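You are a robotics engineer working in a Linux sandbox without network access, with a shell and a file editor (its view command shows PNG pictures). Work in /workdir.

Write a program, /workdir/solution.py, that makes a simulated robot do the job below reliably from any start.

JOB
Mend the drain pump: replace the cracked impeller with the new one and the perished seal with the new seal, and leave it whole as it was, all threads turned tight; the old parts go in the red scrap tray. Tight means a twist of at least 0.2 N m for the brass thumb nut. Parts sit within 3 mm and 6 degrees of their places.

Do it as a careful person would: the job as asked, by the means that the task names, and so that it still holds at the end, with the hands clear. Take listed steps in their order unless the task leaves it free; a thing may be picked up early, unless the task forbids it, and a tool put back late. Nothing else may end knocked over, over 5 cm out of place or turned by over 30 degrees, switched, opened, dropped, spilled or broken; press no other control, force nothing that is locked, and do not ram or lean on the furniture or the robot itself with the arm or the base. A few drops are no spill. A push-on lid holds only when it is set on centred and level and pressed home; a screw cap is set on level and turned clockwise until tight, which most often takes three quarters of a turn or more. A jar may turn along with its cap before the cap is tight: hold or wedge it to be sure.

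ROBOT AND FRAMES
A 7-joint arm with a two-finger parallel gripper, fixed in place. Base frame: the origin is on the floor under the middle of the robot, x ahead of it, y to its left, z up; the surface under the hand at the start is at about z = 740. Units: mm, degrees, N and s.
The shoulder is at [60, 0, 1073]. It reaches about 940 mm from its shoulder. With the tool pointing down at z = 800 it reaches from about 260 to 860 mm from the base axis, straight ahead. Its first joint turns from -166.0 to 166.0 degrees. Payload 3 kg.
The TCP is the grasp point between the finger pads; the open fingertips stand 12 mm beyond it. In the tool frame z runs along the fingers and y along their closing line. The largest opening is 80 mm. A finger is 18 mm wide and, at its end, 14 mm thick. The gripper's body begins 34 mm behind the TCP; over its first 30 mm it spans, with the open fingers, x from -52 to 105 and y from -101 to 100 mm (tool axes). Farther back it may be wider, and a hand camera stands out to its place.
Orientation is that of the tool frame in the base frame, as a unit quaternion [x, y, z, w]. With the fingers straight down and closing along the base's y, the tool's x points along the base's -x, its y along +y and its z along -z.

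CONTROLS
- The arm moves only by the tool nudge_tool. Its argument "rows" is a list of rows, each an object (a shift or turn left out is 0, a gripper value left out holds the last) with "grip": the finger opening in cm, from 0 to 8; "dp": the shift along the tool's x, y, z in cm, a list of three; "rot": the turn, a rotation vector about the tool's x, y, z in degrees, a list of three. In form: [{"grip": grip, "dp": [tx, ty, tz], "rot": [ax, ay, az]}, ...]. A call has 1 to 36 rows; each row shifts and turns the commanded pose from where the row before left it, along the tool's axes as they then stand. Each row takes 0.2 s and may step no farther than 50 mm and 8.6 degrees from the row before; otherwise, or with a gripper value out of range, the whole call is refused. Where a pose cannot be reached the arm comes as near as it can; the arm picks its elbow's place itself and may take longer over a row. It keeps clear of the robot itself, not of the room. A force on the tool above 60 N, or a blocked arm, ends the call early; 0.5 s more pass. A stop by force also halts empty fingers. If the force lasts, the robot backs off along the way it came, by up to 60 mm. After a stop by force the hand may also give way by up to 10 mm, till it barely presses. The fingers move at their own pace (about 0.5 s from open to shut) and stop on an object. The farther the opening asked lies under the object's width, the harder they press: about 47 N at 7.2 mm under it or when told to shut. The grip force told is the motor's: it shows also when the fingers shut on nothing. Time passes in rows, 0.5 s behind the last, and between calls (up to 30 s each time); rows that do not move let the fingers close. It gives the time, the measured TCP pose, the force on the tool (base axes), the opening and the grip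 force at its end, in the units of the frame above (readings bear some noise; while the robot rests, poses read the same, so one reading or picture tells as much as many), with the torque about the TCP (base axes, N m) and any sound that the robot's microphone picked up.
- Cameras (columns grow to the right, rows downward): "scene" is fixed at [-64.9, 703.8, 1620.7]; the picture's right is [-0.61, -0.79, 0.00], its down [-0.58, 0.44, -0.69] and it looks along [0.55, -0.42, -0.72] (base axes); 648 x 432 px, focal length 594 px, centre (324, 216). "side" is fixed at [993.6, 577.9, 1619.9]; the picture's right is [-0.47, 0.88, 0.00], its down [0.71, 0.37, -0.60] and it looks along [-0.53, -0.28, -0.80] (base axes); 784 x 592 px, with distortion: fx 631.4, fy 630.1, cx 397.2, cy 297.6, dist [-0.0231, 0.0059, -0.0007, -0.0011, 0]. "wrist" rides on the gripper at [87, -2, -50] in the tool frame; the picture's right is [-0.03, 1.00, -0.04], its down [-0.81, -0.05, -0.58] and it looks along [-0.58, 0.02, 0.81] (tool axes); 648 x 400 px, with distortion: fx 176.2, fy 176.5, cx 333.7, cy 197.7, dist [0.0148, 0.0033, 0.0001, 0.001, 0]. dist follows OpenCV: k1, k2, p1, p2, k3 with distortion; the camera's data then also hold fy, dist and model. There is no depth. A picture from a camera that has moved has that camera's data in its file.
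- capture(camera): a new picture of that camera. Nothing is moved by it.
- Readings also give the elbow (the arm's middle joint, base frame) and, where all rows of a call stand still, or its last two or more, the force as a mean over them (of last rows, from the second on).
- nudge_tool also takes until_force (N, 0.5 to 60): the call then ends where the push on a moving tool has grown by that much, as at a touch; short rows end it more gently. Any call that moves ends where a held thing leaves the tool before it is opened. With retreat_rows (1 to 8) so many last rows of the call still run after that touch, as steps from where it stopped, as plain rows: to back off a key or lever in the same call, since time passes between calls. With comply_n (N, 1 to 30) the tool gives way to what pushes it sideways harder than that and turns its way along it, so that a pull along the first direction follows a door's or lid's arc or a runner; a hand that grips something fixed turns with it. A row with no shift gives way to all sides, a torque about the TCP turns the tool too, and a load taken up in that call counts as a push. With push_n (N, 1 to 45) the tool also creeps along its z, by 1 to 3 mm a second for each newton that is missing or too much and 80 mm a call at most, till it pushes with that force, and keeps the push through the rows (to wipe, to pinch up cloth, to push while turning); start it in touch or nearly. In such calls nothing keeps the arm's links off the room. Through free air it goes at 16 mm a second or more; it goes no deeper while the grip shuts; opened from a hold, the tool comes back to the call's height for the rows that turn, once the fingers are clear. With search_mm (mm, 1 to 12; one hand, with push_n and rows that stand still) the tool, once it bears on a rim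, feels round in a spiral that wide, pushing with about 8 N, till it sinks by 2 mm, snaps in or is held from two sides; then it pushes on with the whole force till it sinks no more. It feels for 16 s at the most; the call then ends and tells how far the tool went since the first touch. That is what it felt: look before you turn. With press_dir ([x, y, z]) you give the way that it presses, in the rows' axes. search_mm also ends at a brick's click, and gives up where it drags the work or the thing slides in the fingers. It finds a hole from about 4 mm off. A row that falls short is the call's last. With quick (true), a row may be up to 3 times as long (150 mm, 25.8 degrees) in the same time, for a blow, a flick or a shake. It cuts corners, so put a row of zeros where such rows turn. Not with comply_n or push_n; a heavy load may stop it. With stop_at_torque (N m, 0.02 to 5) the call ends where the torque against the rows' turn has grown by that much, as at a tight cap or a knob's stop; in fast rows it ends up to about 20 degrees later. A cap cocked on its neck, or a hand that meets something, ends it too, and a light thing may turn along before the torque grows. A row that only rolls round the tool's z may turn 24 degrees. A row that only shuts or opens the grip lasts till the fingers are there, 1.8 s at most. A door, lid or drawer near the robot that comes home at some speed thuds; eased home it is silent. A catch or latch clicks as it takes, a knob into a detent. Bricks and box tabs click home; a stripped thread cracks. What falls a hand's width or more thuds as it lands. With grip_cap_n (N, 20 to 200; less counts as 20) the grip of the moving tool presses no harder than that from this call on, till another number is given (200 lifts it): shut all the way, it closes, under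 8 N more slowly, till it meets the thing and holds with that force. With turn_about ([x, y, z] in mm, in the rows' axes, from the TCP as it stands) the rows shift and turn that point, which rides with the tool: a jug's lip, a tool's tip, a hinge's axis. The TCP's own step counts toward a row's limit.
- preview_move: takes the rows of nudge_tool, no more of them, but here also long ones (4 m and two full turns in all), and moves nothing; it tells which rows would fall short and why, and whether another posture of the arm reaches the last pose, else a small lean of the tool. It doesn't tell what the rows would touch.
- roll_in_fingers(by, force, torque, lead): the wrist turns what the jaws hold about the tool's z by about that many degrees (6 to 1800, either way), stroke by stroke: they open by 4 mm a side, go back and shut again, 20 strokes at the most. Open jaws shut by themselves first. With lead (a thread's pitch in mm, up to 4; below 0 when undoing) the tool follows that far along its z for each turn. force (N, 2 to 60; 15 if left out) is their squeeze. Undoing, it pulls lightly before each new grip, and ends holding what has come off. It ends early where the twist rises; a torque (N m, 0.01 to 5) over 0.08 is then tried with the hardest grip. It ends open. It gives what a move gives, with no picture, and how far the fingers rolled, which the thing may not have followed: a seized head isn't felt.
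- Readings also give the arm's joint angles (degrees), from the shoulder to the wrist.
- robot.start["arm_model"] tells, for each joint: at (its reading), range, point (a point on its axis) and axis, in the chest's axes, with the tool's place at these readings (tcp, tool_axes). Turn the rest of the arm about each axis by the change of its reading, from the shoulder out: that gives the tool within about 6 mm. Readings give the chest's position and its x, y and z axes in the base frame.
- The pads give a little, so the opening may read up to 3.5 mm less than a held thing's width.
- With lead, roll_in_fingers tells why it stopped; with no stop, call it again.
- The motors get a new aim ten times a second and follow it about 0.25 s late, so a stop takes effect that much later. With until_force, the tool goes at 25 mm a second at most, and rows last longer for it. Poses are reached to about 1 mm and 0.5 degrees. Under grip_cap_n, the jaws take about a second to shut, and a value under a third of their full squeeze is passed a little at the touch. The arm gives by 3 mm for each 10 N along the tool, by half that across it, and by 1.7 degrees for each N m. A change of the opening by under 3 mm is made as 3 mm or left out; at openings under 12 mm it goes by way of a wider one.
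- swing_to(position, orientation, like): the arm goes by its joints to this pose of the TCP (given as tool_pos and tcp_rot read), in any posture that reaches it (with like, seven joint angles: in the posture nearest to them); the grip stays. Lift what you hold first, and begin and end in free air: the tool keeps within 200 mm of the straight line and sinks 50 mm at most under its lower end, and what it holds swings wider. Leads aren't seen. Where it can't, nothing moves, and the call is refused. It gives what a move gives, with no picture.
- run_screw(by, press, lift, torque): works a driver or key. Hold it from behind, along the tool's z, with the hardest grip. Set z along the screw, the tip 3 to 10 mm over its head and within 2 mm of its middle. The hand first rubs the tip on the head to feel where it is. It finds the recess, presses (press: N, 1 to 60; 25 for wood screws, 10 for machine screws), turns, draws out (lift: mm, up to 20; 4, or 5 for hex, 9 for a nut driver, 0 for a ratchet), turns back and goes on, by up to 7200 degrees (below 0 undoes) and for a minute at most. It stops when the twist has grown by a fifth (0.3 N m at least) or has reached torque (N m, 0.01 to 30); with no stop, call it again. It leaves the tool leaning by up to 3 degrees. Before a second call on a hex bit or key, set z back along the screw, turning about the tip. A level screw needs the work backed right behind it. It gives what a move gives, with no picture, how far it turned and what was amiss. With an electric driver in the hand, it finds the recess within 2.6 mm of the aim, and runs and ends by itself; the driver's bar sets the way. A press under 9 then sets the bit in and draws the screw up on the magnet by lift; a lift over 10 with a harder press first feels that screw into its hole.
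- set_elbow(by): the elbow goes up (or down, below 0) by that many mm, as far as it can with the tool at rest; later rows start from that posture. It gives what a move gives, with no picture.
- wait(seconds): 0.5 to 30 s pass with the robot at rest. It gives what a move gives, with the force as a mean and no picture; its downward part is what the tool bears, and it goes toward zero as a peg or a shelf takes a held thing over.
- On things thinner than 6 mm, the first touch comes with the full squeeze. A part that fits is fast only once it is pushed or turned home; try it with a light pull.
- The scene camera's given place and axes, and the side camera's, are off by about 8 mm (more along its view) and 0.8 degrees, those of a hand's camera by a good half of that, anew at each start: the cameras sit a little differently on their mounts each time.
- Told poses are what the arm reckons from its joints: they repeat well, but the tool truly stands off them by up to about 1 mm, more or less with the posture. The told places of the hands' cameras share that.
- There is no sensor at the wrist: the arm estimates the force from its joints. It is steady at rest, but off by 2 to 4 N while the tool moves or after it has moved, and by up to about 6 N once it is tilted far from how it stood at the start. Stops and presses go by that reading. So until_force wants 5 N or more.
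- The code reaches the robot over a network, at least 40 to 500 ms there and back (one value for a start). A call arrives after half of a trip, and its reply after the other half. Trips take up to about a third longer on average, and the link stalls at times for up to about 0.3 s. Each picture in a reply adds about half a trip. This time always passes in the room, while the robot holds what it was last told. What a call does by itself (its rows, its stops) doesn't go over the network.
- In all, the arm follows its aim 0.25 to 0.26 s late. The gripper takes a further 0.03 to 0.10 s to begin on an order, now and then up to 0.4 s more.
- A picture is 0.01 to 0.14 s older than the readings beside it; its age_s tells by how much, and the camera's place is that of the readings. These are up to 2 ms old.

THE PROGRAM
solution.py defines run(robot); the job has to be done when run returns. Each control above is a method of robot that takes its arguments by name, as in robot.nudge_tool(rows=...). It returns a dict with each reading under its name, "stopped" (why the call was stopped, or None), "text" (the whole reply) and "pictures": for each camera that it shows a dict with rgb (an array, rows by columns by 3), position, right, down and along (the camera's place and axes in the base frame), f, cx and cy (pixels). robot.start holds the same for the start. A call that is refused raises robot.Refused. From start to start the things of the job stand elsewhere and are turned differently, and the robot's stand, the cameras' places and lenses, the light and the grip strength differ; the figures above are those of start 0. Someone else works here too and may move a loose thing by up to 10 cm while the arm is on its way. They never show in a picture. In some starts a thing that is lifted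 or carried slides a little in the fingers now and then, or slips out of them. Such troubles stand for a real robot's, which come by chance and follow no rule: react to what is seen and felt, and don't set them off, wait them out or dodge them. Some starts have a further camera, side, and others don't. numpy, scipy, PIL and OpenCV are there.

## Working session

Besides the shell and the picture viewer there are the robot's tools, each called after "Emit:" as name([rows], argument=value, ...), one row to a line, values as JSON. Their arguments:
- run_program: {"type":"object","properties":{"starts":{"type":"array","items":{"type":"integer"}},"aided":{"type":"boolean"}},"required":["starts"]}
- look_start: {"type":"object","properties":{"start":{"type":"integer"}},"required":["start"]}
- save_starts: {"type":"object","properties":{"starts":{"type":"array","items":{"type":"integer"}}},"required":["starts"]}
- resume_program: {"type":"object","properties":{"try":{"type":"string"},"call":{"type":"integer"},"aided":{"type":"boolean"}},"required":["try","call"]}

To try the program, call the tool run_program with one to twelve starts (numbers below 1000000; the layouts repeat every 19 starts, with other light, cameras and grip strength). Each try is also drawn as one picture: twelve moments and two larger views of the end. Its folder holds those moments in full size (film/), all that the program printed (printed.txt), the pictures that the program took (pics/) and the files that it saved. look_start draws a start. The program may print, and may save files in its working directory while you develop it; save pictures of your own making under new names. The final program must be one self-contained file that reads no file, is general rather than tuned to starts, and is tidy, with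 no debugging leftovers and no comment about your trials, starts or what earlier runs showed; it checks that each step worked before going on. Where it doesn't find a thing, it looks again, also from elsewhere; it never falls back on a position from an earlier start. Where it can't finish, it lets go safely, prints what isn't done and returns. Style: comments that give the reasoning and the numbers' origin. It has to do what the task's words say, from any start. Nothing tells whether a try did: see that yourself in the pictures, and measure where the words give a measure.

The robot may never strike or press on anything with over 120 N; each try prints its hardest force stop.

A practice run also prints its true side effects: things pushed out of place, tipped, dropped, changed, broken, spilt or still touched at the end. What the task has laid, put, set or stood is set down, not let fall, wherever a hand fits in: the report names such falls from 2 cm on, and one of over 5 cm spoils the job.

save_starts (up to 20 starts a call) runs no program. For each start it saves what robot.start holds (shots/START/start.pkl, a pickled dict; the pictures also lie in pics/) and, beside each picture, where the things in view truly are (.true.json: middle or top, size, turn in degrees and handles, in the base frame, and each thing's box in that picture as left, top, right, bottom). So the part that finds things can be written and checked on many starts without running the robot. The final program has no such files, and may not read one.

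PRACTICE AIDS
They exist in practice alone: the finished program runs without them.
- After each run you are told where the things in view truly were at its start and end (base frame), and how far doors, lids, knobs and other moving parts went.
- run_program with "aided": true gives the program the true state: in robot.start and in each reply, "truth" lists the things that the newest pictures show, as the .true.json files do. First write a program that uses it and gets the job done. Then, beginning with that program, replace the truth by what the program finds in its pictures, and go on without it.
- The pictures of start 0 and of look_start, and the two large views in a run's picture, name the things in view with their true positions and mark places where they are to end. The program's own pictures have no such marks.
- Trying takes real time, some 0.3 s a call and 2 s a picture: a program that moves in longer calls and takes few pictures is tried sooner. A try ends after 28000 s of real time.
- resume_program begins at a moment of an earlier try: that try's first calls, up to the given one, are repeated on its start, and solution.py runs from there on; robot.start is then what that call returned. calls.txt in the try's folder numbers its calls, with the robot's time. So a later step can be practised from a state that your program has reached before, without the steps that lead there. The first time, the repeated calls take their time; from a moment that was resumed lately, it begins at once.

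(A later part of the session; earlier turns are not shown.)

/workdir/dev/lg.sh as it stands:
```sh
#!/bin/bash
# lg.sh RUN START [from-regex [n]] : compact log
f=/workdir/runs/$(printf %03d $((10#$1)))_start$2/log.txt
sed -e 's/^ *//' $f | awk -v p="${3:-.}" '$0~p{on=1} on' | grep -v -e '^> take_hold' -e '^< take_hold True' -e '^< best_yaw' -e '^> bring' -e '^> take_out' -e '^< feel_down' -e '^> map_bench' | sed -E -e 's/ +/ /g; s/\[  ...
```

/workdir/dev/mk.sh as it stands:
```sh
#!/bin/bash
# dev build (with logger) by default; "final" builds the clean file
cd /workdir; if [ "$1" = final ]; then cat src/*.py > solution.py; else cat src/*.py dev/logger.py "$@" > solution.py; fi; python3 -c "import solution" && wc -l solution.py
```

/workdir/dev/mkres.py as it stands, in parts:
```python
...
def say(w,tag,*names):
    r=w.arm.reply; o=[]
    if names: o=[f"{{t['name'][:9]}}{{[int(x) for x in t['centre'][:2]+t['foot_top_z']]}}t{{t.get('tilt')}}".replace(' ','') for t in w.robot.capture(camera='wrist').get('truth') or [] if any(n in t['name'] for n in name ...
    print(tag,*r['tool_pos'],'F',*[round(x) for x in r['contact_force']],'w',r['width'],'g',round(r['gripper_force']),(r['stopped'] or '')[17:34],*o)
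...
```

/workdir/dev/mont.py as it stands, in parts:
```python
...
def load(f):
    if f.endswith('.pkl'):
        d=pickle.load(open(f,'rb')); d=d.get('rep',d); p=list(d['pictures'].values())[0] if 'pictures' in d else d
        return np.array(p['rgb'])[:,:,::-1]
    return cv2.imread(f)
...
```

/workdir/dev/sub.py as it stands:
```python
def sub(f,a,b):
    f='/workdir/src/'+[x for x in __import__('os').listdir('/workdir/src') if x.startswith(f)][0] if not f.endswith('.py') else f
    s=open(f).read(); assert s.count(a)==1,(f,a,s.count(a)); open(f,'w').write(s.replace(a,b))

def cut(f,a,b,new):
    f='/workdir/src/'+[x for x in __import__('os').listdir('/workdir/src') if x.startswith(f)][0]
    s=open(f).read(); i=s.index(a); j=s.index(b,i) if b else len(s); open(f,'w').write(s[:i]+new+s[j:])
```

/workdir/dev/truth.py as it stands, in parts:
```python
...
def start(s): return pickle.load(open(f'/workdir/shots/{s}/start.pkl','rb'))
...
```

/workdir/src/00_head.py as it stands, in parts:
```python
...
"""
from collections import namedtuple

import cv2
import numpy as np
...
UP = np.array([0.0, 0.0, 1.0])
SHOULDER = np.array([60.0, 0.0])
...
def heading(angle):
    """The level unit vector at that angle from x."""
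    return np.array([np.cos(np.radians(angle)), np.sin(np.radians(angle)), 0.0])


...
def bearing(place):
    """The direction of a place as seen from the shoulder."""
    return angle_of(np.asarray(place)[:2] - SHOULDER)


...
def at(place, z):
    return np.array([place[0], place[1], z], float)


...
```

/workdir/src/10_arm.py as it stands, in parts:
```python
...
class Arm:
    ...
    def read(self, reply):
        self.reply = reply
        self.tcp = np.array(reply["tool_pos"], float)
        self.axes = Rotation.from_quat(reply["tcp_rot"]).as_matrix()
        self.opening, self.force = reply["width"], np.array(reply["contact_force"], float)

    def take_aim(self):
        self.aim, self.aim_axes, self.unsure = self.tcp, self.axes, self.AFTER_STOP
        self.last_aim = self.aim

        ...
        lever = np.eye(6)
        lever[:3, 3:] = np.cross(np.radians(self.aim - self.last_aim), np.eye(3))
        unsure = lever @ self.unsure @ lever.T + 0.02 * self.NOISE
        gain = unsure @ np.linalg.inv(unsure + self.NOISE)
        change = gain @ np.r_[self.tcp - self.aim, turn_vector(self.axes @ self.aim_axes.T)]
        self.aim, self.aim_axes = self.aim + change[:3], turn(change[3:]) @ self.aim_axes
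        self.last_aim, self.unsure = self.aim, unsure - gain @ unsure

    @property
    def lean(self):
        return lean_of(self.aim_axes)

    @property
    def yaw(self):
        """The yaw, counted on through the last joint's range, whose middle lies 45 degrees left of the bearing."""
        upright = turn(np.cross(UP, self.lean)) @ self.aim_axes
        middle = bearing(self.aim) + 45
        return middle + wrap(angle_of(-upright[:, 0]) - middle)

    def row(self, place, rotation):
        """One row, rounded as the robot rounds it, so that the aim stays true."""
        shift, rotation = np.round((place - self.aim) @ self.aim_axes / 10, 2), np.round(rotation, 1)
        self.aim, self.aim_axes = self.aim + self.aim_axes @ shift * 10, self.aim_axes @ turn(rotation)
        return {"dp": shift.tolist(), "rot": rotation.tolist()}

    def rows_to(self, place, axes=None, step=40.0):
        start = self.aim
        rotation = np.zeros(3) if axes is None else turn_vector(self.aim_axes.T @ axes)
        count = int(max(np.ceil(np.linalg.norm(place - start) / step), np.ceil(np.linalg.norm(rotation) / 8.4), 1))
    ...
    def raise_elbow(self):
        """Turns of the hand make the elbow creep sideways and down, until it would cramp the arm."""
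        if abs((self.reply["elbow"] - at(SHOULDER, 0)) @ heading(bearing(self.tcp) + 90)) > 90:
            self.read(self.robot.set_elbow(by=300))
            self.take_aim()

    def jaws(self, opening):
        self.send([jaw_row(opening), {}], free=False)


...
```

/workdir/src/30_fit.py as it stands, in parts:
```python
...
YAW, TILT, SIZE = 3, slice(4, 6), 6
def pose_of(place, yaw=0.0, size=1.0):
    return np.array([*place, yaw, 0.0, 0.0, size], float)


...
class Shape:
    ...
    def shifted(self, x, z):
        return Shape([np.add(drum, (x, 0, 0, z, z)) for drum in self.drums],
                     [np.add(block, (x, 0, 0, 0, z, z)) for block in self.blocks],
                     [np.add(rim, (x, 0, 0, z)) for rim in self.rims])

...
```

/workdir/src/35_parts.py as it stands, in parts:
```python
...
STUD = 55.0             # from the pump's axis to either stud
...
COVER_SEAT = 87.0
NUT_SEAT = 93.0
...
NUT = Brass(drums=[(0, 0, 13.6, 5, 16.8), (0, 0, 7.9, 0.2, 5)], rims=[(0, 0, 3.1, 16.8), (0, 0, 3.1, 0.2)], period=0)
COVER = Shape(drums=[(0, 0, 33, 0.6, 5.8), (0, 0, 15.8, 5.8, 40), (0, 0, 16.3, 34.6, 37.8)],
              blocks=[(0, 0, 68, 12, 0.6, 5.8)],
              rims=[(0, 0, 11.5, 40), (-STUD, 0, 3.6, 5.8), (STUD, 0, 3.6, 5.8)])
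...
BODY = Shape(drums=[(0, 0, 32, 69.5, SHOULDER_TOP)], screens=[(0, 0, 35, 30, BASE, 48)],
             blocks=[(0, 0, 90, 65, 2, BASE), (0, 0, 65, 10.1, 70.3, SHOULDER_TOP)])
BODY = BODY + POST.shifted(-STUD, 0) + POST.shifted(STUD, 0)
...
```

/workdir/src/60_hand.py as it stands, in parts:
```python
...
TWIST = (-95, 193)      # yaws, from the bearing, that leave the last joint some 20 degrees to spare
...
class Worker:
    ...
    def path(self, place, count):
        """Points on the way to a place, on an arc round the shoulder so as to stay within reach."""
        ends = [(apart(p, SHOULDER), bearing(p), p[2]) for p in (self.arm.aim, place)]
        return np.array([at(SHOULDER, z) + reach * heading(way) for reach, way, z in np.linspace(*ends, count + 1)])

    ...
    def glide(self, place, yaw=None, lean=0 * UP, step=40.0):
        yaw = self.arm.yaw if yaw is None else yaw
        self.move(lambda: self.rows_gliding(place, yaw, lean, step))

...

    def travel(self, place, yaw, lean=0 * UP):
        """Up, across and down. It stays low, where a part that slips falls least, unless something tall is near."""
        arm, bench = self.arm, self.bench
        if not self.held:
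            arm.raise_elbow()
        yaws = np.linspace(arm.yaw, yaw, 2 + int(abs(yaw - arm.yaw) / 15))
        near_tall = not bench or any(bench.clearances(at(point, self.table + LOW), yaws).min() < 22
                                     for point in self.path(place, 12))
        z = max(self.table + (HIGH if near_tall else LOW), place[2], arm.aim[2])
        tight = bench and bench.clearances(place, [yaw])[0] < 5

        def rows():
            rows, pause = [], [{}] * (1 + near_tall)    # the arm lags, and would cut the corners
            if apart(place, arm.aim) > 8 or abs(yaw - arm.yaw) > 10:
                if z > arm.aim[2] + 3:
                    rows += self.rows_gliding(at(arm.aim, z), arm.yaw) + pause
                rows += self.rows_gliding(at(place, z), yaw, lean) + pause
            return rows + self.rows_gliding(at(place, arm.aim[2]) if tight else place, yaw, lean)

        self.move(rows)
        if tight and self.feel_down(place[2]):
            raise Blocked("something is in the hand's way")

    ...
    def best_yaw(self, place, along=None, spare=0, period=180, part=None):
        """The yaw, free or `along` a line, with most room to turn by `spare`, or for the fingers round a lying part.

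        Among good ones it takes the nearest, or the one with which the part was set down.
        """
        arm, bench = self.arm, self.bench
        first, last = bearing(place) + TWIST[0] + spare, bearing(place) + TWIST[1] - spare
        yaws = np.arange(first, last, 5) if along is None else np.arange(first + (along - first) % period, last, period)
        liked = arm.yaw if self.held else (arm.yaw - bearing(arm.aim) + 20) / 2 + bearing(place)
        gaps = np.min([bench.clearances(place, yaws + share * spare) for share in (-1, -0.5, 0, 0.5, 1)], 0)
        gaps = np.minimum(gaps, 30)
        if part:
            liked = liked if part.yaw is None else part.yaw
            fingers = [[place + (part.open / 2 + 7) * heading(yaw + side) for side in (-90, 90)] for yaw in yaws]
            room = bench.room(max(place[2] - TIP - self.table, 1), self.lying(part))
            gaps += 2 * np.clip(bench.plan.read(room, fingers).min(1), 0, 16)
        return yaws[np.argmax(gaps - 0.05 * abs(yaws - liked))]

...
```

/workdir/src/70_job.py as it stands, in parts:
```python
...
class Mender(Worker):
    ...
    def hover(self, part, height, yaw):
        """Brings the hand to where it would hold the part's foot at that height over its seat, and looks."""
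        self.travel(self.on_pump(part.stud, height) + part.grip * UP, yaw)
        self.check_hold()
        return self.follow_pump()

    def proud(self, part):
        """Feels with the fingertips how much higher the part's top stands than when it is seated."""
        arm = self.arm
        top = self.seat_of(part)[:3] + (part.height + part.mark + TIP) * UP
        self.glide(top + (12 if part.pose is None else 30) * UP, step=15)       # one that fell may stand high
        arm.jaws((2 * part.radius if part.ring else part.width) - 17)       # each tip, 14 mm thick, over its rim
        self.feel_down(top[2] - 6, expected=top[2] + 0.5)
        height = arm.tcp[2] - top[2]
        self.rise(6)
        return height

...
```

```bash
cd /workdir; python3 dev/sm.py 43 | cut -c1-330; dev/lg.sh 43 47 '^> set_down' 200 | tail -42
```

```text
32: p0.7 |U r8 p0.9 |U r8 p0.9 |off-c p0.4 |off-c w16 |scrap p0.8 |off-p |scrap |fit_im S w6 p-0.2 |fit_se L0.19 L0.23 p-0.1 |fit_co |D r8 T r1 T p0.0 |D r7 T r2 T r1 T p0.0
35: p0.5 |U r8 p1.7 |U r8 p1.9 |off-c p1.5 |off-c w15 |scrap p1.8 |off-p |scrap |fit_im SLID new-imp[,3,-1,,0]t0 S w4 p-0.1 |fit_se L0.15 L0.21 p0.4 |fit_co S S |D r9 T r1 T p1.9 |D S r9 T r1 T p1.3
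39: p0.6 |U r15 p0.7 |U r8 p0.5 |off-c p0.2 |off-c w12 |scrap p0.4 |off-p |scrap |fit_im S w2 p4.1 w3 p-0.1 |fit_se L0.21 p0.1 |fit_co |D r15 T r1 T p-0.0 |D r8 T r1 T p-0.1
40: p0.7 |U r9 p0.8 |U r9 p0.9 |off-c p0.2 |off-c w16 |scrap p0.8 |off-p |scrap L0.03 L0.03 L0.03 L0.05 L0.04 L0.05 L0.03 L0.04 L0.02 L0.04 L0.03 L0.03 L0.07 L0.05 f |fit_im S w9 p-0.1 |fit_se L0.18 L0.22 p-0.2 |fit_co |D r9 T r1 T p0.1 |D r10 T r1 T p-0.1
41: p1.0 |U r8 p0.7 |U r8 p0.6 |off-c p0.4 |off-c w12 |scrap p0.5 |off-p |scrap |fit_im L0.23 S w6 p-0.2 |fit_se L0.16 L0.22 p0.2 |fit_co |D r8 T r1 T p-0.3 |D r8 T r1 T p-0.3
42: p0.7 |U r8 p0.9 |U r8 p0.6 |off-c p0.2 |off-c w13 |scrap p0.5 |off-p |scrap |fit_im w3 p0.8 |fit_se p0.0 |fit_co |D r8 T r1 T p0.0 |D r8 T r1 T p-0.5
43: p0.5 |U r8 p0.6 |U r8 p0.3 |off-c p-0.0 |off-c w12 |scrap p0.3 |off-p |scrap |fit_im w5 p0.1 |fit_se L0.19 p-0.1 |fit_co |D r8 T r1 T p0.1 |D r8 T r1 T p0.1
44: p0.5 |U r8 p0.6 |U r8 p0.6 |off-c p0.2 |off-c w15 |scrap p0.3 |off-p |scrap |fit_im L0.16 w5 p-0.1 |fit_se L0.21 p-0.1 |fit_co |D r5 T r3 T r1 T p0.2 |D r7 T r1 T p-0.2
45: p0.5 |U r8 p0.5 |U r8 p0.6 |off-c p-0.0 |off-c w13 |scrap p0.2 |off-p |scrap |fit_im w6 p0.0 |fit_se p0.1 |fit_co |D r8 T r1 T p0.0 |D r8 T r1 T p0.0
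46: p0.5 |U r8 p0.5 |U r8 p0.4 |off-c p0.1 |off-c w16 |scrap p0.2 |off-p |scrap L0.03 L0.03 L0.02 L0.03 L0.04 L0.07 L0.06 L0.06 L0.03 L0.06 L0.04 L0.07 L0.06 L0.05 f |fit_im left<thud> !new impeller slipped from the L0.08 L0.08 L0.12 L0.16 L0.11 L0.09 L0.08 L0.17 L0.14 L0.15 L0.06 L0.10 L0.10 L0.08 f |fit_im S w10 p-0.2 |fit_se 
47: p0.6 |U r9 p-0.3 |U r9 !e is nothing to stand the thu !e is nothing to stand the thu
48: p0.6 |U r8 p0.8 |U r8 p0.6 |off-c p0.3 |off-c w11 |scrap p0.6 |off-p |scrap |fit_im w5 p-0.1 |fit_se L0.22 p-0.1 |fit_co |D r8 T r1 T p0.0 |D r8 T r1 T p-0.3
#95 t233.2 n14 [484.5,430.3,854.7] [0.1 0.1 -121.4] F [0.7,1.3,-0.1] Tz -0.01 w 25.9 g 65.1 
> regrip thumb nut 5.60 -49.57
#96 t237.3 n17 [485.0,430.3,854.7] [-0. 0.1 -49.5] F [1.0,2.1,1.2] Tz 0.02 w 32.9 g 0.1 
#97 t238.6 n2 [484.6,430.0,854.8] [-0.2 0.1 -49.5] F [-0.4,0.4,1.3] Tz 0.01 w 25.7 g 65.2 
in_hand ([0.27 -0. 18.58],184.81)
#98 t242.0 n14 [484.1,429.9,855.4] [-0. 0.2 -121.4] F [-0.9,-0.2,0.2] Tz 0.05 w 25.7 g 65.0 
#99 t243.1 n2 [484.1,430.0,855.5] [-0. 0.2 -121.4] F [1.1,1.6,-6.0] Tz 0.05 w 25.7 g 65.1 
> regrip thumb nut 6.40 -49.57
#100 t247.8 n17 [484.3,430.2,855.5] [-0. 0.1 -49.6] F [-0.4,1.4,0.8] Tz 0.07 w 32.6 g 0.1 
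#101 t249.0 n2 [484.1,430.3,855.6] [-0. 0.1 -49.6] F [-0.7,1.1,0.9] Tz 0.07 w 26.2 g 65.0 
in_hand ([-0.21 -0. 18.58],184.83)
#102 t252.5 n14 [484.6,430.5,855.9] [0. 0. -121.7] F [0.0,1.9,0.2] Tz 0.0 w 26.2 g 65.2 
#103 t253.5 n2 [484.4,430.6,859.1] [0. 0. -121.7] F [-0.3,1.3,-1.1] Tz -0.08 w 26.2 g 65.1 
#104 t255.0 n4 u9 [484.3,430.2,873.5] [0. 0. -121.7] F [-0.7,0.3,-0.6] Tz -0.22 w 26.2 g 65.2 
< take_off True
> park
> free_place thumb nut
< free_place [435.88 133.84 743.57]
> set_down [435.88 133.84 743.57] 209.60
#105 t259.0 n16 [435.9,134.0,807.3] [0.1 0.1 -150.5] F [-0.3,1.0,1.0] Tz -0.07 w 26.2 g 64.7 
#106 t260.3 n3 [436.3,134.1,780.5] [0.1 0.1 -150.6] F [-2.7,1.2,0.8] Tz 0.05 w 26.2 g 64.9 
> feel_down 752.15
#107 t261.7 n12 u6 [436.2,134.8,774.6] [0.6 -0.1 -150.5] F [-1.8,0.9,0.3] Tz 0.01 w 26.2 g 64.5 
! set_down Failed('there is nothing to stand the thumb nut on')
! park Failed('there is nothing to stand the thumb nut on')
! bring Failed('there is nothing to stand the thumb nut on')
! open_pump Failed('there is nothing to stand the thumb nut on')
> stand_clear
> park
> free_place thumb nut
< free_place [435.88 133.84 743.57]
> set_down [435.88 133.84 743.57] 209.60
#108 t262.7 n1 [436.2,133.9,807.2] [-0.1 -0.6 -150.5] F [-1.6,-0.1,-0.4] Tz -0.04 w 26.2 g 64.3 
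#109 t264.0 n3 [436.5,134.2,780.4] [0.2 -0.1 -150.6] F [-1.0,0.7,0.7] Tz 0.07 w 26.2 g 65.6 
> feel_down 752.15
#110 t265.4 n12 u6 [436.3,135.0,775.2] [0.6 -0.3 -150.5] F [-1.5,-0.1,0.1] Tz 0.05 w 26.2 g 64.6 
! set_down Failed('there is nothing to stand the thumb nut on')
! park Failed('there is nothing to stand the thumb nut on')
#111 t266.7 n2 [436.3,135.0,775.2] [0.6 -0.3 -150.5] F [-1.4,0.0,0.7] Tz 0.05 w 32.2 g 0.0 
#112 t269.1 n9 [436.1,137.8,1116.2] [0.7 -0.2 -150.6] F [-1.5,1.3,-0.6] Tz -0.2 w 32.2 g 0.1 
#113 t270.5 n0 {'by': 300} [436.0,138.2,1116.3] [0.6 -0.3 -150.5] F [-1.1,1.0,0.4] Tz -0.15 w 32.2 g 0.0 
#114 t271.4 n1 [436.0,134.2,1094.2] [-0.1 0.1 -150.5] F [-1.7,1.2,1.9] Tz -0.08 w 32.2 g 0.0 
```

```bash
cd /workdir && grep -E '#(10[3-9]|11[0-4]) ' runs/043_start47/log.txt | cut -c1-200; grep -E '^ *(10[6-8])\b' runs/043_start47/calls.txt | cut -c1-600; python3 - <<'E'
import pickle
s=pickle.load(open('shots/0/start.pkl','rb'))
am=s['arm_model']
print(type(am)); 
for j in (am['joints'] if isinstance(am,dict) and 'joints' in am else am): print(j)
E
cat dev/elbow.py
```

```text
     #103 t253.5 n2  [484.4, 430.6, 859.1] [   0.     0.  -121.7] F [-0.3, 1.3, -1.1] Tz -0.08 w 26.2 g 65.1 q 148.4 -209.0 
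     #104 t255.0 n4 {'until_force': 9} [484.3, 430.2, 873.5] [   0.     0.  -121.7] F [-0.7, 0.3, -0.6] Tz -0.22 w 26.2 g 65.2 q 147.3 -208.3 
    #105 t259.0 n16  [435.9, 134.0, 807.3] [   0.1    0.1 -150.5] F [-0.3, 1.0, 1.0] Tz -0.07 w 26.2 g 64.7 q 149.4 -208.1 
    #106 t260.3 n3  [436.3, 134.1, 780.5] [   0.1    0.1 -150.6] F [-2.7, 1.2, 0.8] Tz 0.05 w 26.2 g 64.9 q 162.7 -209.9 
     #107 t261.7 n12 {'until_force': 6.0} [436.2, 134.8, 774.6] [   0.6   -0.1 -150.5] F [-1.8, 0.9, 0.3] Tz 0.01 w 26.2 g 64.5 q 163.6 -209.1 
   #108 t262.7 n1  [436.2, 133.9, 807.2] [  -0.1   -0.6 -150.5] F [-1.6, -0.1, -0.4] Tz -0.04 w 26.2 g 64.3 q 155.5 -204.0 
   #109 t264.0 n3  [436.5, 134.2, 780.4] [   0.2   -0.1 -150.6] F [-1.0, 0.7, 0.7] Tz 0.07 w 26.2 g 65.6 q 162.6 -209.9 
    #110 t265.4 n12 {'until_force': 6.0} [436.3, 135.0, 775.2] [   0.6   -0.3 -150.5] F [-1.5, -0.1, 0.1] Tz 0.05 w 26.2 g 64.6 q 163.3 -209.2 
 #111 t266.7 n2  [436.3, 135.0, 775.2] [   0.6   -0.3 -150.5] F [-1.4, 0.0, 0.7] Tz 0.05 w 32.2 g 0.0 q 163.3 -209.2 
 #112 t269.1 n9  [436.1, 137.8, 1116.2] [   0.7   -0.2 -150.6] F [-1.5, 1.3, -0.6] Tz -0.2 w 32.2 g 0.1 q 144.4 -170.9 
 #113 t270.5 n0 {'by': 300} [436.0, 138.2, 1116.3] [   0.6   -0.3 -150.5] F [-1.1, 1.0, 0.4] Tz -0.15 w 32.2 g 0.0 q 160.5 -180.0 
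 #114 t271.4 n1  [436.0, 134.2, 1094.2] [  -0.1    0.1 -150.5] F [-1.7, 1.2, 1.9] Tz -0.08 w 32.2 g 0.0 q 157.2 -179.7 
106 260.3 s nudge_tool
107 261.7 s nudge_tool
108 262.7 s nudge_tool
<class 'dict'>
at
range
point
axis
slides
tcp
tool_axes
import pickle,glob,sys,numpy as np
for r in sys.argv[1:]:
  for d in sorted(glob.glob(f'/workdir/runs/{int(r):03d}_start*')):
    o=[]
    for f in sorted(glob.glob(d+'/v*.pkl')):
        l=pickle.load(open(f,'rb'))['last']; t=np.array(l['tool_pos'])-(60,0,1073); e=np.array(l['elbow'])-(60,0,1073)
        o.append(int((t[0]*e[1]-t[1]*e[0])/np.hypot(*t[:2])))
    print(d[-7:],o[::3],max(np.abs(o)))
```

```bash
cd /workdir && python3 - <<'E'
import pickle,glob,numpy as np
s=pickle.load(open('shots/47/start.pkl','rb'))
am=s['arm_model']
for k in ('at','range'): print(k,am[k])
print(s['joint angles'],s['elbow'])
for f in sorted(glob.glob('runs/043_start47/v*.pkl')):
    l=pickle.load(open(f,'rb'))['last']; print(l['tool_pos'],l['joint angles'],l['elbow'])
E
python3 dev/elbow.py 43; grep -c "'by'" runs/043_*/log.txt
```

```text
at [38.7, -14.89, 0.56, 143.82, 0.17, 51.08, 39.12]
range [[-164.0, 164.0], [-99.0, 99.0], [-164.0, 164.0], [6.0, 174.0], [-164.0, 164.0], [-33.0, 179.0], [-209.0, 119.0]]
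[38.7, -14.9, 0.6, 143.8, 0.2, 51.1, 39.1] [58.1, -0.0, 1400.0]
[397.9, 538.2, 1090.0] [50.8, 40.5, 12.5, 54.4, -6.4, 113.9, 3.5] [214.9, 218.0, 1261.1]
[593.5, 344.6, 1090.4] [30.5, 39.5, 4.2, 55.4, -2.3, 113.0, 1.3] [285.0, 139.0, 1265.2]
[689.8, 86.5, 1090.3] [9.9, 40.0, -3.8, 54.5, 2.1, 113.6, -1.3] [323.0, 41.1, 1262.1]
[562.2, 431.2, 1090.2] [37.4, 46.0, 6.8, 44.3, -4.1, 114.7, 1.8] [279.9, 181.0, 1232.9]
[501.1, 378.9, 970.4] [36.1, 12.3, 4.7, 118.4, -1.2, 49.3, 0.8] [175.1, 92.1, 1363.9]
[521.0, 396.6, 899.2] [42.1, 23.0, -1.4, 114.2, 0.7, 43.0, 60.0] [208.9, 132.0, 1332.0]
[520.4, 396.2, 898.5] [24.4, 23.9, 17.0, 114.3, -10.1, 43.3, -43.3] [231.9, 104.9, 1330.0]
[520.4, 395.8, 898.0] [7.7, 27.3, 34.6, 114.1, -21.6, 44.6, -146.0] [256.8, 74.1, 1323.0]
[513.7, 579.5, 1093.8] [45.4, 46.5, 14.0, 45.1, -9.8, 95.1, 3.2] [244.9, 215.9, 1232.9]
[703.2, 137.1, 1093.2] [10.7, 45.9, 3.0, 43.9, -2.0, 115.9, 0.7] [338.9, 57.1, 1234.0]
[745.8, 222.5, 1093.3] [15.8, 45.8, 4.7, 44.9, -3.2, 98.9, 1.3] [331.0, 84.1, 1234.0]
[557.3, 358.3, 886.2] [34.4, 24.9, 1.4, 113.4, -1.1, 41.7, 95.5] [230.0, 118.9, 1325.1]
[485.2, 429.0, 887.0] [-74.3, -52.1, 111.3, 111.2, 57.6, 60.7, 60.5] [61.1, 279.2, 1243.0]
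start32 [-8, -14, -58, -9, 47, -33, -26, -30, 4, -8, -67, -57] 136
start35 [-8, -2, -23, 5, 184, 127, 129, 156, 116, 125, 100, 55] 184
start39 [-4, 7, -7, 22, 1, 42, 5, 50, 31, 10, -21, -32] 51
start40 [-7, -17, -48, -10, 52, -23, -23, -20, -16, -12, -13, -61, -2] 106
start41 [9, -4, -37, 0, 48, -24, -26, 1, 12, -1, -62, -32] 85
start42 [-3, -7, -47, 1, -74, 9, -9, 11, 58, 33, -30, -32] 94
start43 [-6, 3, -11, 19, 28, 19, 20, 36, 43, 35, -22, -52] 55
start44 [-18, -6, -31, 0, -7, -7, -21, -46, 20, -1, -51, -52] 81
start45 [-14, -15, -42, -10, 22, -12, -22, -3, 23, -9, -42, -80] 80
start46 [2, -8, -50, -5, 72, -17, -32, -12, -4, -8, -9, -49, -86, -103] 103
start47 [-15, -5, -32, -2, 195] 195
start48 [-4, -14, -62, -14, 73, 30, 9, 57, 59, 33, -29, -30] 111
runs/043_start32/log.txt:1
runs/043_start35/log.txt:6
runs/043_start39/log.txt:1
runs/043_start40/log.txt:1
runs/043_start41/log.txt:1
runs/043_start42/log.txt:2
runs/043_start43/log.txt:2
runs/043_start44/log.txt:1
runs/043_start45/log.txt:1
runs/043_start46/log.txt:2
runs/043_start47/log.txt:2
runs/043_start48/log.txt:2
```

```bash
cd /workdir && grep -E '^ *#[0-9]+ t' runs/043_start47/log.txt | sed -E 's/^ *(#[0-9]+) (t[0-9.]+) (n[0-9]+) *(\{[^}]*\})? *(\[[^]]*\]) (\[[^]]*\]).* q (-?[0-9.]+ -?[0-9.]+).*/\1 \2 \3 \4 \5 \6 q \7/; s/ +/ /g' | sed -n 18,62p; for f in runs/04[23]_*/log.txt runs/036_*/log.txt; do echo -n "$(basename $(dirname $f)):"; grep -oE ' q -?[0-9.]+' $f | awk '{v=$2<0?-$2:$2; if(v>m)m=v} END{printf "%d ", m}'; done
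```

```text
#30 t61.5 n2 [557.5, 357.4, 870.3] [ 0.1 -0.1 -59.1] q 1.3 95.4
#31 t63.5 n8 {'until_force': 6.0} [557.7, 358.1, 859.1] [ 0.1 -0.1 -59.1] q 1.3 95.4
#32 t64.4 n1 [557.8, 358.0, 864.5] [ 0.1 -0.1 -59.1] q 1.3 95.4
#33 t66.2 n5 [557.8, 357.7, 849.4] [ 0.1 -0.1 -59.5] q 1.1 95.9
#34 t67.5 n2 [557.7, 357.6, 849.4] [ 0.1 -0.1 -59.5] q 1.1 95.9
#35 t71.0 n14 [558.1, 357.6, 850.1] [ -0. -0.1 -131.1] q 51.5 -164.7
#36 t75.2 n17 [557.3, 357.7, 850.0] [ 0. 0. -59.5] q 1.2 95.8
#37 t76.5 n2 [557.5, 357.6, 850.1] [ 0. 0. -59.5] q 1.2 95.8
#38 t80.0 n14 [558.1, 357.5, 850.9] [ 0.1 -0. -131.3] q 52.4 -163.9
#39 t84.4 n18 [558.2, 357.2, 850.5] [ -0.2 0.3 -59.1] q 3.7 96.2
#40 t85.7 n2 [557.8, 356.9, 850.6] [ -0.2 0.3 -59.1] q 3.7 96.2
#41 t89.2 n14 [557.4, 356.7, 851.5] [ 0.1 0.2 -131.2] q 54.0 -163.3
#42 t93.2 n17 [557.3, 357.0, 851.5] [ -0.2 0.3 -59.1] q 5.5 97.2
#43 t94.5 n2 [557.5, 357.0, 851.7] [ -0.1 0.4 -59.5] q 5.5 97.6
#44 t97.9 n14 [557.8, 357.0, 852.4] [ 0. 0. -131.2] q 55.0 -162.9
#45 t102.5 n18 [557.6, 356.9, 852.2] [ -0.2 -0.1 -59.3] q 5.8 98.0
#46 t103.8 n2 [557.9, 356.7, 852.3] [ -0.2 -0.1 -59.3] q 5.8 98.0
#47 t107.2 n14 [557.4, 356.7, 853.1] [ 0. 0. -131.1] q 55.3 -162.9
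#48 t111.7 n18 [558.0, 356.9, 852.9] [ -0.1 -0.2 -59.2] q 7.0 98.6
#49 t112.9 n2 [557.9, 356.7, 853.0] [ -0.1 -0.2 -59.2] q 7.0 98.6
#50 t116.4 n14 [557.4, 356.6, 853.8] [ -0.2 -0.1 -131. ] q 57.1 -162.2
#51 t121.1 n17 [558.0, 356.7, 853.7] [ 0. 0. -59.3] q 9.8 99.9
#52 t122.3 n2 [557.6, 357.1, 853.9] [ 0. 0. -59.3] q 9.8 99.9
#53 t125.8 n14 [557.6, 356.9, 854.7] [ 0. 0.1 -131.2] q 57.6 -161.6
#54 t130.1 n17 [557.6, 357.0, 854.8] [ -0.1 0.1 -59.4] q 10.3 100.1
#55 t131.1 n2 [557.6, 357.0, 854.8] [ -0.1 0.1 -59.3] q 10.3 100.0
#56 t134.6 n14 [557.8, 356.9, 855.5] [ 0.1 -0. -131.3] q 58.5 -161.0
#57 t135.6 n2 [557.8, 356.9, 855.5] [ 0.1 -0. -131.5] q 58.5 -160.9
#58 t140.7 n17 [558.0, 356.7, 855.5] [ 0.1 0.2 -59.2] q 11.5 100.3
#59 t142.1 n2 [558.1, 356.5, 855.6] [ 0.1 0.2 -59.2] q 11.5 100.3
#60 t145.5 n14 [557.8, 356.9, 856.3] [ 0.2 0.1 -131.2] q 58.6 -161.2
#61 t146.6 n2 [557.8, 356.4, 859.9] [ 0. 0. -131.3] q 59.8 -160.8
#62 t148.0 n4 {'until_force': 9} [558.0, 357.3, 875.0] [ 0.1 -0. -131.3] q 61.2 -161.5
#63 t151.3 n13 [440.6, 193.6, 807.1] [ -0.1 0.1 -142.8] q 60.1 -147.8
#64 t152.6 n3 [439.7, 193.4, 780.2] [ -0.2 0.2 -142.9] q 53.4 -143.7
#65 t155.2 n12 {'until_force': 6.0} [440.7, 193.4, 761.5] [ -0.1 0.1 -142.9] q 49.4 -141.1
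#66 t156.5 n2 [440.7, 193.4, 761.5] [ -0.1 0.1 -142.9] q 49.4 -141.1
#67 t157.8 n3 [440.3, 193.7, 799.3] [ -0.1 0.1 -142.9] q 57.6 -146.8
#68 t159.3 n0 {'by': 300} [440.3, 193.8, 799.3] [ 0.1 -0.1 -142.9] q 32.5 -165.5
#69 t164.4 n22 [485.2, 429.0, 887.0] [ -0. 0.1 -49.9] q 111.3 60.5
#71 t165.8 n2 [483.9, 430.5, 870.4] [ -0. 0.1 -49.9] q 113.0 60.0
#72 t167.1 n2 [484.0, 430.5, 870.5] [ -0. 0.1 -49.9] q 113.0 60.0
#73 t169.4 n8 {'until_force': 6.0} [484.0, 430.5, 858.2] [ -0. 0.1 -49.9] q 114.3 59.6
#74 t170.3 n1 [484.1, 430.3, 863.8] [ -0. 0.1 -49.9] q 113.7 59.7
#75 t172.3 n6 [484.3, 430.2, 849.5] [ 0.4 -0.3 -49.4] q 115.1 58.7
042_start27:56 042_start28:71 042_start29:61 042_start30:62 042_start31:82 042_start32:75 042_start33:46 042_start34:68 042_start35:162 042_start36:59 042_start37:55 042_start38:73 043_start32:64 043_start35:163 043_start39:56 043_start40:74 043_start41:63 043_start42:68 043_start43:46 043_start44:50 043_start45:48 043_start46:57 043_start47:163 043_start48:56 036_start19:70 036_start20:70 036_start21:163 036_start22:65 036_start23:142 036_start24:55 036_start25:48 036_start26:42 
```

```bash
cd /workdir && cat dev/mkres.py; cat dev/x1.py | head -30; python3 - <<'E'
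import pickle,numpy as np
from scipy.spatial.transform import Rotation as R
s=pickle.load(open('shots/47/start.pkl','rb')); am=s['arm_model']
def fk(q):
    p=np.array(am['tcp'],float); A=np.array(am['tool_axes'],float).T
    for i in range(6,-1,-1):
        M=R.from_rotvec(np.array(am['axis'][i])*(q[i]-am['at'][i]),degrees=True).as_matrix(); c=np.array(am['point'][i])
        p=c+M@(p-c); A=M@A
    return p+s['chest position'],A
for q4 in (80,90,100,110,120,130,140,150):
    p,A=fk([0,0,0,q4,0,180-q4,0]); print(q4,p.round(),A[:,2].round(2))
E
```

```text
"""mkres.py RUNDIR STATE EXPFILE: builds solution.py = src + logger + saved state + experiment (def exp(w,robot))"""
import sys,pickle,base64,zlib,glob
d,st,exp=sys.argv[1:4]
blob=base64.b64encode(zlib.compress(open(f'{d}/state_{st}.pkl','rb').read())).decode()
src=''.join(open(f).read() for f in sorted(glob.glob('/workdir/src/*.py'))+['/workdir/dev/logger.py'])
src+=f'''
import base64,zlib
def boot(robot):
    s=_pk.loads(zlib.decompress(base64.b64decode("{blob}"))); w=Mender(robot); _G['w']=w
    w.mount[:]=s['mount']; w.table=s['table']; w.pump=s['pump']; w.tray=Patch(*s['tray']); w.board=s['board'] and Patch(*s['board']); w.name_parts(w.pump[SIZE])
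    w.bench=Bench.__new__(Bench); vars(w.bench).update(s['bench']); w.bench.plan=Plan.__new__(Plan); vars(w.bench.plan).update(s['plan'])
    for p,q,m in zip(w.parts if {int(d.split('/')[-1][:3])}>33 else [w.parts[i] for i in (0,1,2,3,5,4,6)],s['poses'],s.get('marks',[0.]*7)): p.pose=q; p.mark=m
    w.pump_shape=PUMP if "{st}"=="take_stock" else BODY
    return w
def say(w,tag,*names):
    r=w.arm.reply; o=[]
    if names: o=[f"{{t['name'][:9]}}{{[int(x) for x in t['centre'][:2]+t['foot_top_z']]}}t{{t.get('tilt')}}".replace(' ','') for t in w.robot.capture(camera='wrist').get('truth') or [] if any(n in t['name'] for n in names)]
    print(tag,*r['tool_pos'],'F',*[round(x) for x in r['contact_force']],'w',r['width'],'g',round(r['gripper_force']),(r['stopped'] or '')[17:34],*o)
def run(robot):
    _G.update(f=open('log.txt','w'),d=0,n=0,pic=0); robot=_Spy(robot)
    try: exp(boot(robot),robot)
    except Exception: _log(_tb.format_exc()); print(_tb.format_exc()[-150:])
'''+open(exp).read()
open('/workdir/solution.py','w').write(src)
def put(w,x,y,way):
    arm=w.arm; to=at(placed((x,y,0),w.pump),w.table+LOW); yaw=bearing(to)+wrap(w.pump[YAW]+way-bearing(to)-45)+45
    w.travel(to,yaw,-45*heading(yaw)); w.feel_down(w.table+29); arm.jaws(45); w.glide(at(arm.aim,to[2]),lean=arm.lean); w.glide(arm.aim); arm.jaws(0)
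    try: w.check_hold()
    except Lost: pass
def exp(w,robot):
    arm=w.arm
    for part,name,x,y,way in ((w.nuts[0],'nut',66,36,45),(w.nuts[1],'nut',66,-38,-10)):
        try:
            w.fetch(part); put(w,x,y,way); say(w,'dropped',name)
            w.fetch(part); say(w,'got',name); w.park()
        except Failed as e: print(e)
80 [ 594.    0. 1330.] [ 0.  0. -1.]
90 [ 614.    0. 1265.] [ 0.  0. -1.]
100 [ 623.    0. 1197.] [ 0.  0. -1.]
110 [ 620.    0. 1128.] [ 0.  0. -1.]
120 [ 604.    0. 1061.] [ 0.  0. -1.]
130 [578.   0. 998.] [ 0.  0. -1.]
140 [541.   0. 941.] [ 0.  0. -1.]
150 [494.   0. 891.] [ 0.  0. -1.]
```

```bash
cd /workdir && python3 - <<'E'
import sys; sys.path.insert(0,'dev')
from sub import *
sub('10','''    def jaws(self, opening):
''','''    @property
    def wound_up(self):
        """Where the upper arm stands upright, joints 1 and 3 can turn against each other until one is at its end."""
        return abs(self.reply["joint angles"][2]) > 90

    def unwind(self):
        """Turns joints 1 and 3 back. The upper arm must stand upright, so that the tool stays where it is."""
        like = [bearing(self.tcp), 0, 0, 110, 0, 70, 0]
        self.read(self.robot.swing_to(position=self.reply["tool_pos"], orientation=self.reply["tcp_rot"], like=like))
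        self.take_aim()

    def jaws(self, opening):
''')
sub('60','''    def travel(self, place, yaw, lean=0 * UP):
''','''    def ease_arm(self):
        arm, way = self.arm, bearing(self.arm.aim)
        if arm.wound_up:
            # By the arm's model the upper arm stands upright with the TCP here, which is above everything.
            place = at(SHOULDER, 1128) + 560 * heading(way)
            self.glide(at(arm.aim, place[2]))
            self.glide(place, way)
            with suppress(self.robot.Refused):      # wound up, the arm still gets nearly everywhere
                arm.unwind()
        arm.raise_elbow()

    def travel(self, place, yaw, lean=0 * UP):
''')
sub('60','''        if not self.held:
            arm.raise_elbow()
''','''        if not self.held:
            self.ease_arm()
''')
sub('00','from collections import namedtuple\n','from collections import namedtuple\nfrom contextlib import suppress\n')
sub('60','''        first, last = bearing(place) + TWIST[0] + spare, bearing(place) + TWIST[1] - spare
''','''        first, last = bearing(place) + np.add(TWIST, np.multiply((1, -1), max(spare, 25 * arm.wound_up)))
''')
E
cat > dev/x2.py <<'E'
def exp(w,robot):
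    arm=w.arm
    print(arm.reply['joint angles'])
    w.ease_arm(); print(arm.reply['joint angles'],arm.reply['text'][:300]); say(w,'eased')
    w.nuts[0].pose=pose_of((440.5,193.5,w.table),0,w.pump[SIZE]); w.pump_shape=BODY + COVER.shifted(0, COVER_SEAT)+NUT.shifted(STUD, NUT_SEAT)
    w.hover(w.nuts[1],130,-50); print(arm.reply['joint angles'])
E
python3 dev/mkres.py runs/043_start47 take_stock dev/x2.py
```

```text
(no output)
```

Emit:
resume_program(try="043_start47", call=69, aided=true)

```text
start 47: the program ran to its end; ended at 176 s after 5 calls; force stops 0; side effects: none; picture: runs/044_start47/film.png
truly, at the start (base frame, mm): drain pump middle [521.0, 394.0, 794.0], turned -45.0 degrees; new impeller middle [790.0, 236.0, 759.0], turned 144.0 degrees; new seal middle [642.0, 123.0, 759.0], turned -88.0 degrees; pump cover middle [521.0, 394.0, 843.0], turned -45.0 degrees; brass thumb nut middle [485.0, 430.0, 838.0], turned -45.0 degrees; brass thumb nut middle [558.0, 357.0, 838.0], turned -45.0 degrees; perished seal middle [521.0, 394.0, 821.0], turned -45.0 degrees; pump scrap top [559.0, 640.0, 746.0], turned -80.0 degrees; spares board middle [593.0, 121.0, 749.0], turned -88.0 degrees; black beans tin middle [762.0, 421.0, 798.0], turned -3.0 degrees
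truly, at the end (base frame, mm): drain pump middle [521.0, 393.0, 794.0], turned -45.0 degrees; new impeller middle [790.0, 236.0, 759.0], turned 144.0 degrees; new seal middle [642.0, 123.0, 759.0], turned -88.0 degrees; pump cover middle [521.0, 393.0, 843.0], turned -45.0 degrees; brass thumb nut middle [485.0, 430.0, 838.0], turned -45.0 degrees; brass thumb nut middle [441.0, 194.0, 751.0], turned 16.0 degrees; perished seal middle [521.0, 393.0, 821.0], turned -45.0 degrees; pump scrap top [559.0, 640.0, 746.0], turned -80.0 degrees; red scrap tray middle [559.0, 640.0, 754.0], turned -80.0 degrees; black beans tin middle [762.0, 421.0, 798.0], turned -3.0 degrees; spares board middle [593.0, 121.0, 749.0], turned -88.0 degrees
[-74.3, -52.1, 111.3, 111.2, 57.6, 60.7, 60.5]
[27.9, 0.0, 17.5, 110.3, -0.4, 69.4, 0.0] time: 171.8
tool_pos: [454.5, 397.7, 1126.8]
tcp_rot: [-0.387, 0.922, -0.002, 0.004]
contact_force: [0.7, -0.5, 2.7]
torque: [0.06, 0.0, 0.02]
width: 39.6
gripper_force: 0.1
joint angles: [27.9, 0.0, 17.5, 110.3, -0.4, 69.4, 0.0]
elbow: [118.1, 59.1, 1389.2]
chest position: [0.0, 0.1, 1072.9]
chest 
eased 454.5 397.7 1126.8 F 1 0 3 w 39.6 g 0 
[31.0, 24.8, 14.9, 115.2, -9.2, 41.2, 101.3]
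```

```bash
cd /workdir && python3 - <<'E'
import sys; sys.path.insert(0,'dev')
from sub import *
sub('70','''# one that fell may stand high
''','''# one that fell may stand high
        if arm.wound_up:                # heights only compare in like postures
            self.travel(arm.aim, arm.yaw)
''')
E
T=1 W=210 dev/lg.sh 43 46 '^> scrap$' 16;  T=1 W=210 dev/lg.sh 43 46 '^> lift_off peri' 32 | tail -20
```

```text
> scrap
> set_down [425.05 751.08 735.97] 64.08
#155 t315.4 n13 [421.4,742.5,812.5] [-0.1 -8.3 63.9] F [0.7,-0.6,-1.6] Tz -0.34 w 12.9 g 33.9 
#156 t316.6 n3 [420.9,742.3,785.6] [-0.2 -9.6 63.9] F [0.9,-0.1,-0.3] Tz -0.12 w 12.9 g 33.6 
> feel_down 757.98
#157 t318.8 n12 u6 [421.7,742.7,774.8] [-0.2 -9.6 63.9] F [1.0,-0.3,-0.5] Tz -0.1 w 12.9 g 33.5 STOP in row 9: touch
#158 t320.0 n7 u6 [421.8,742.3,774.6] [-0.2 -9.6 63.9] F [0.3,-0.3,0.1] Tz -0.18 w 12.9 g 33.5 STOP in row 3: touch
#159 t321.2 n2 [421.9,742.3,774.6] [-0.2 -9.6 63.9] F [0.6,-0.4,-0.2] Tz -0.18 w 27.0 g 0.0 
#160 t322.3 n3 [421.1,742.1,812.1] [-0.1 -8.4 63.9] F [0.2,0.1,-0.4] Tz -0.18 w 27.0 g 0.1 
#161 t323.5 n2 [421.0,742.4,812.2] [-0.1 -8.4 63.9] F [0.2,-0.3,0.1] Tz -0.28 w 70.3 g 0.0 
#162 v017 T:c-impeller[422.0,743.0,736.0,771.0]y-82t0 T:r-tray[483.0,749.0,731.0,758.0]y-116t0
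> spot cracked impeller [424.38 747.33 735.97 101.98] 1v
L 1v [422.35 744.8 735.97 98.69] 0.29
L 1v [422.35 744.8 735.97 98.69] 0.29
< spot [422.35 744.8 735.97 98.69]
> check_tray
> scrap
> set_down [498.79 755.57 735.97] 64.54
#179 t351.2 n15 [469.6,758.8,791.9] [-1.4 -22.8 64.8] F [0.4,-1.5,-0.2] Tz -0.32 w 4.6 g 34.0 
#180 t352.3 n3 [468.9,758.3,764.7] [-1.5 -25.6 64.8] F [0.5,-1.8,-0.1] Tz -0.02 w 4.6 g 33.7 
> feel_down 736.49
#181 t354.0 n12 u6 [469.8,758.8,758.7] [-1.4 -25.5 64.8] F [0.0,-2.1,0.5] Tz 0.04 w 4.6 g 33.8 STOP in row 6: touch
#182 t355.5 n9 u6 [469.9,758.1,756.8] [-1.4 -25.5 64.8] F [1.4,-0.6,1.1] Tz 0.0 w 4.6 g 34.0 STOP in row 5: touch
#183 t356.8 n9 u6 [470.7,758.9,757.0] [-1.6 -25.6 64.8] F [1.0,-0.8,0.9] Tz -0.02 w 4.6 g 33.9 STOP in row 4: touch
#184 t357.8 n2 [469.2,758.0,755.7] [-1.6 -25.6 64.8] F [1.7,0.1,-1.1] Tz -0.23 w 10.6 g 0.0 
#185 t359.2 n4 [469.6,758.2,793.8] [-1.3 -22.5 64.7] F [2.1,-0.9,-1.0] Tz -0.08 w 10.6 g 0.1 
#186 t360.7 n2 [469.3,758.3,794.6] [-1.2 -22.6 64.7] F [0.0,-1.2,-1.1] Tz -0.08 w 70.7 g 0.1 
#187 v020 T:c-impeller[432.0,747.0,736.0,771.0]y-75t0 T:p-seal[498.0,758.0,736.0,743.0]y-106t0 T:r-tray[497.0,757.0,731.0,758.0]y-113t0
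> spot perished seal [498.24 753.51 735.97 64.58] 1v
L 1v [495.92 756.56 737.22 64.58] 0.32
L 1v [495.92 756.56 737.22 64.58] 0.32
< spot [495.92 756.56 737.22 64.58]
> check_tray
> look_from_above [482.69 749.69 0. ]
#188 t365.6 n21 [430.6,658.4,1082.4] [-0.3 2.6 60.5] F [0.6,0.8,-0.4] Tz -0.23 w 70.7 g 0.1 
#189 t366.6 n2 [430.6,658.4,1082.4] [-0.3 2.6 60.5] F [0.7,1.0,-0.7] Tz -0.25 w 80.2 g 0.0 
```

```bash
cd /workdir && dev/mk.sh
```

```text
1870 solution.py
```

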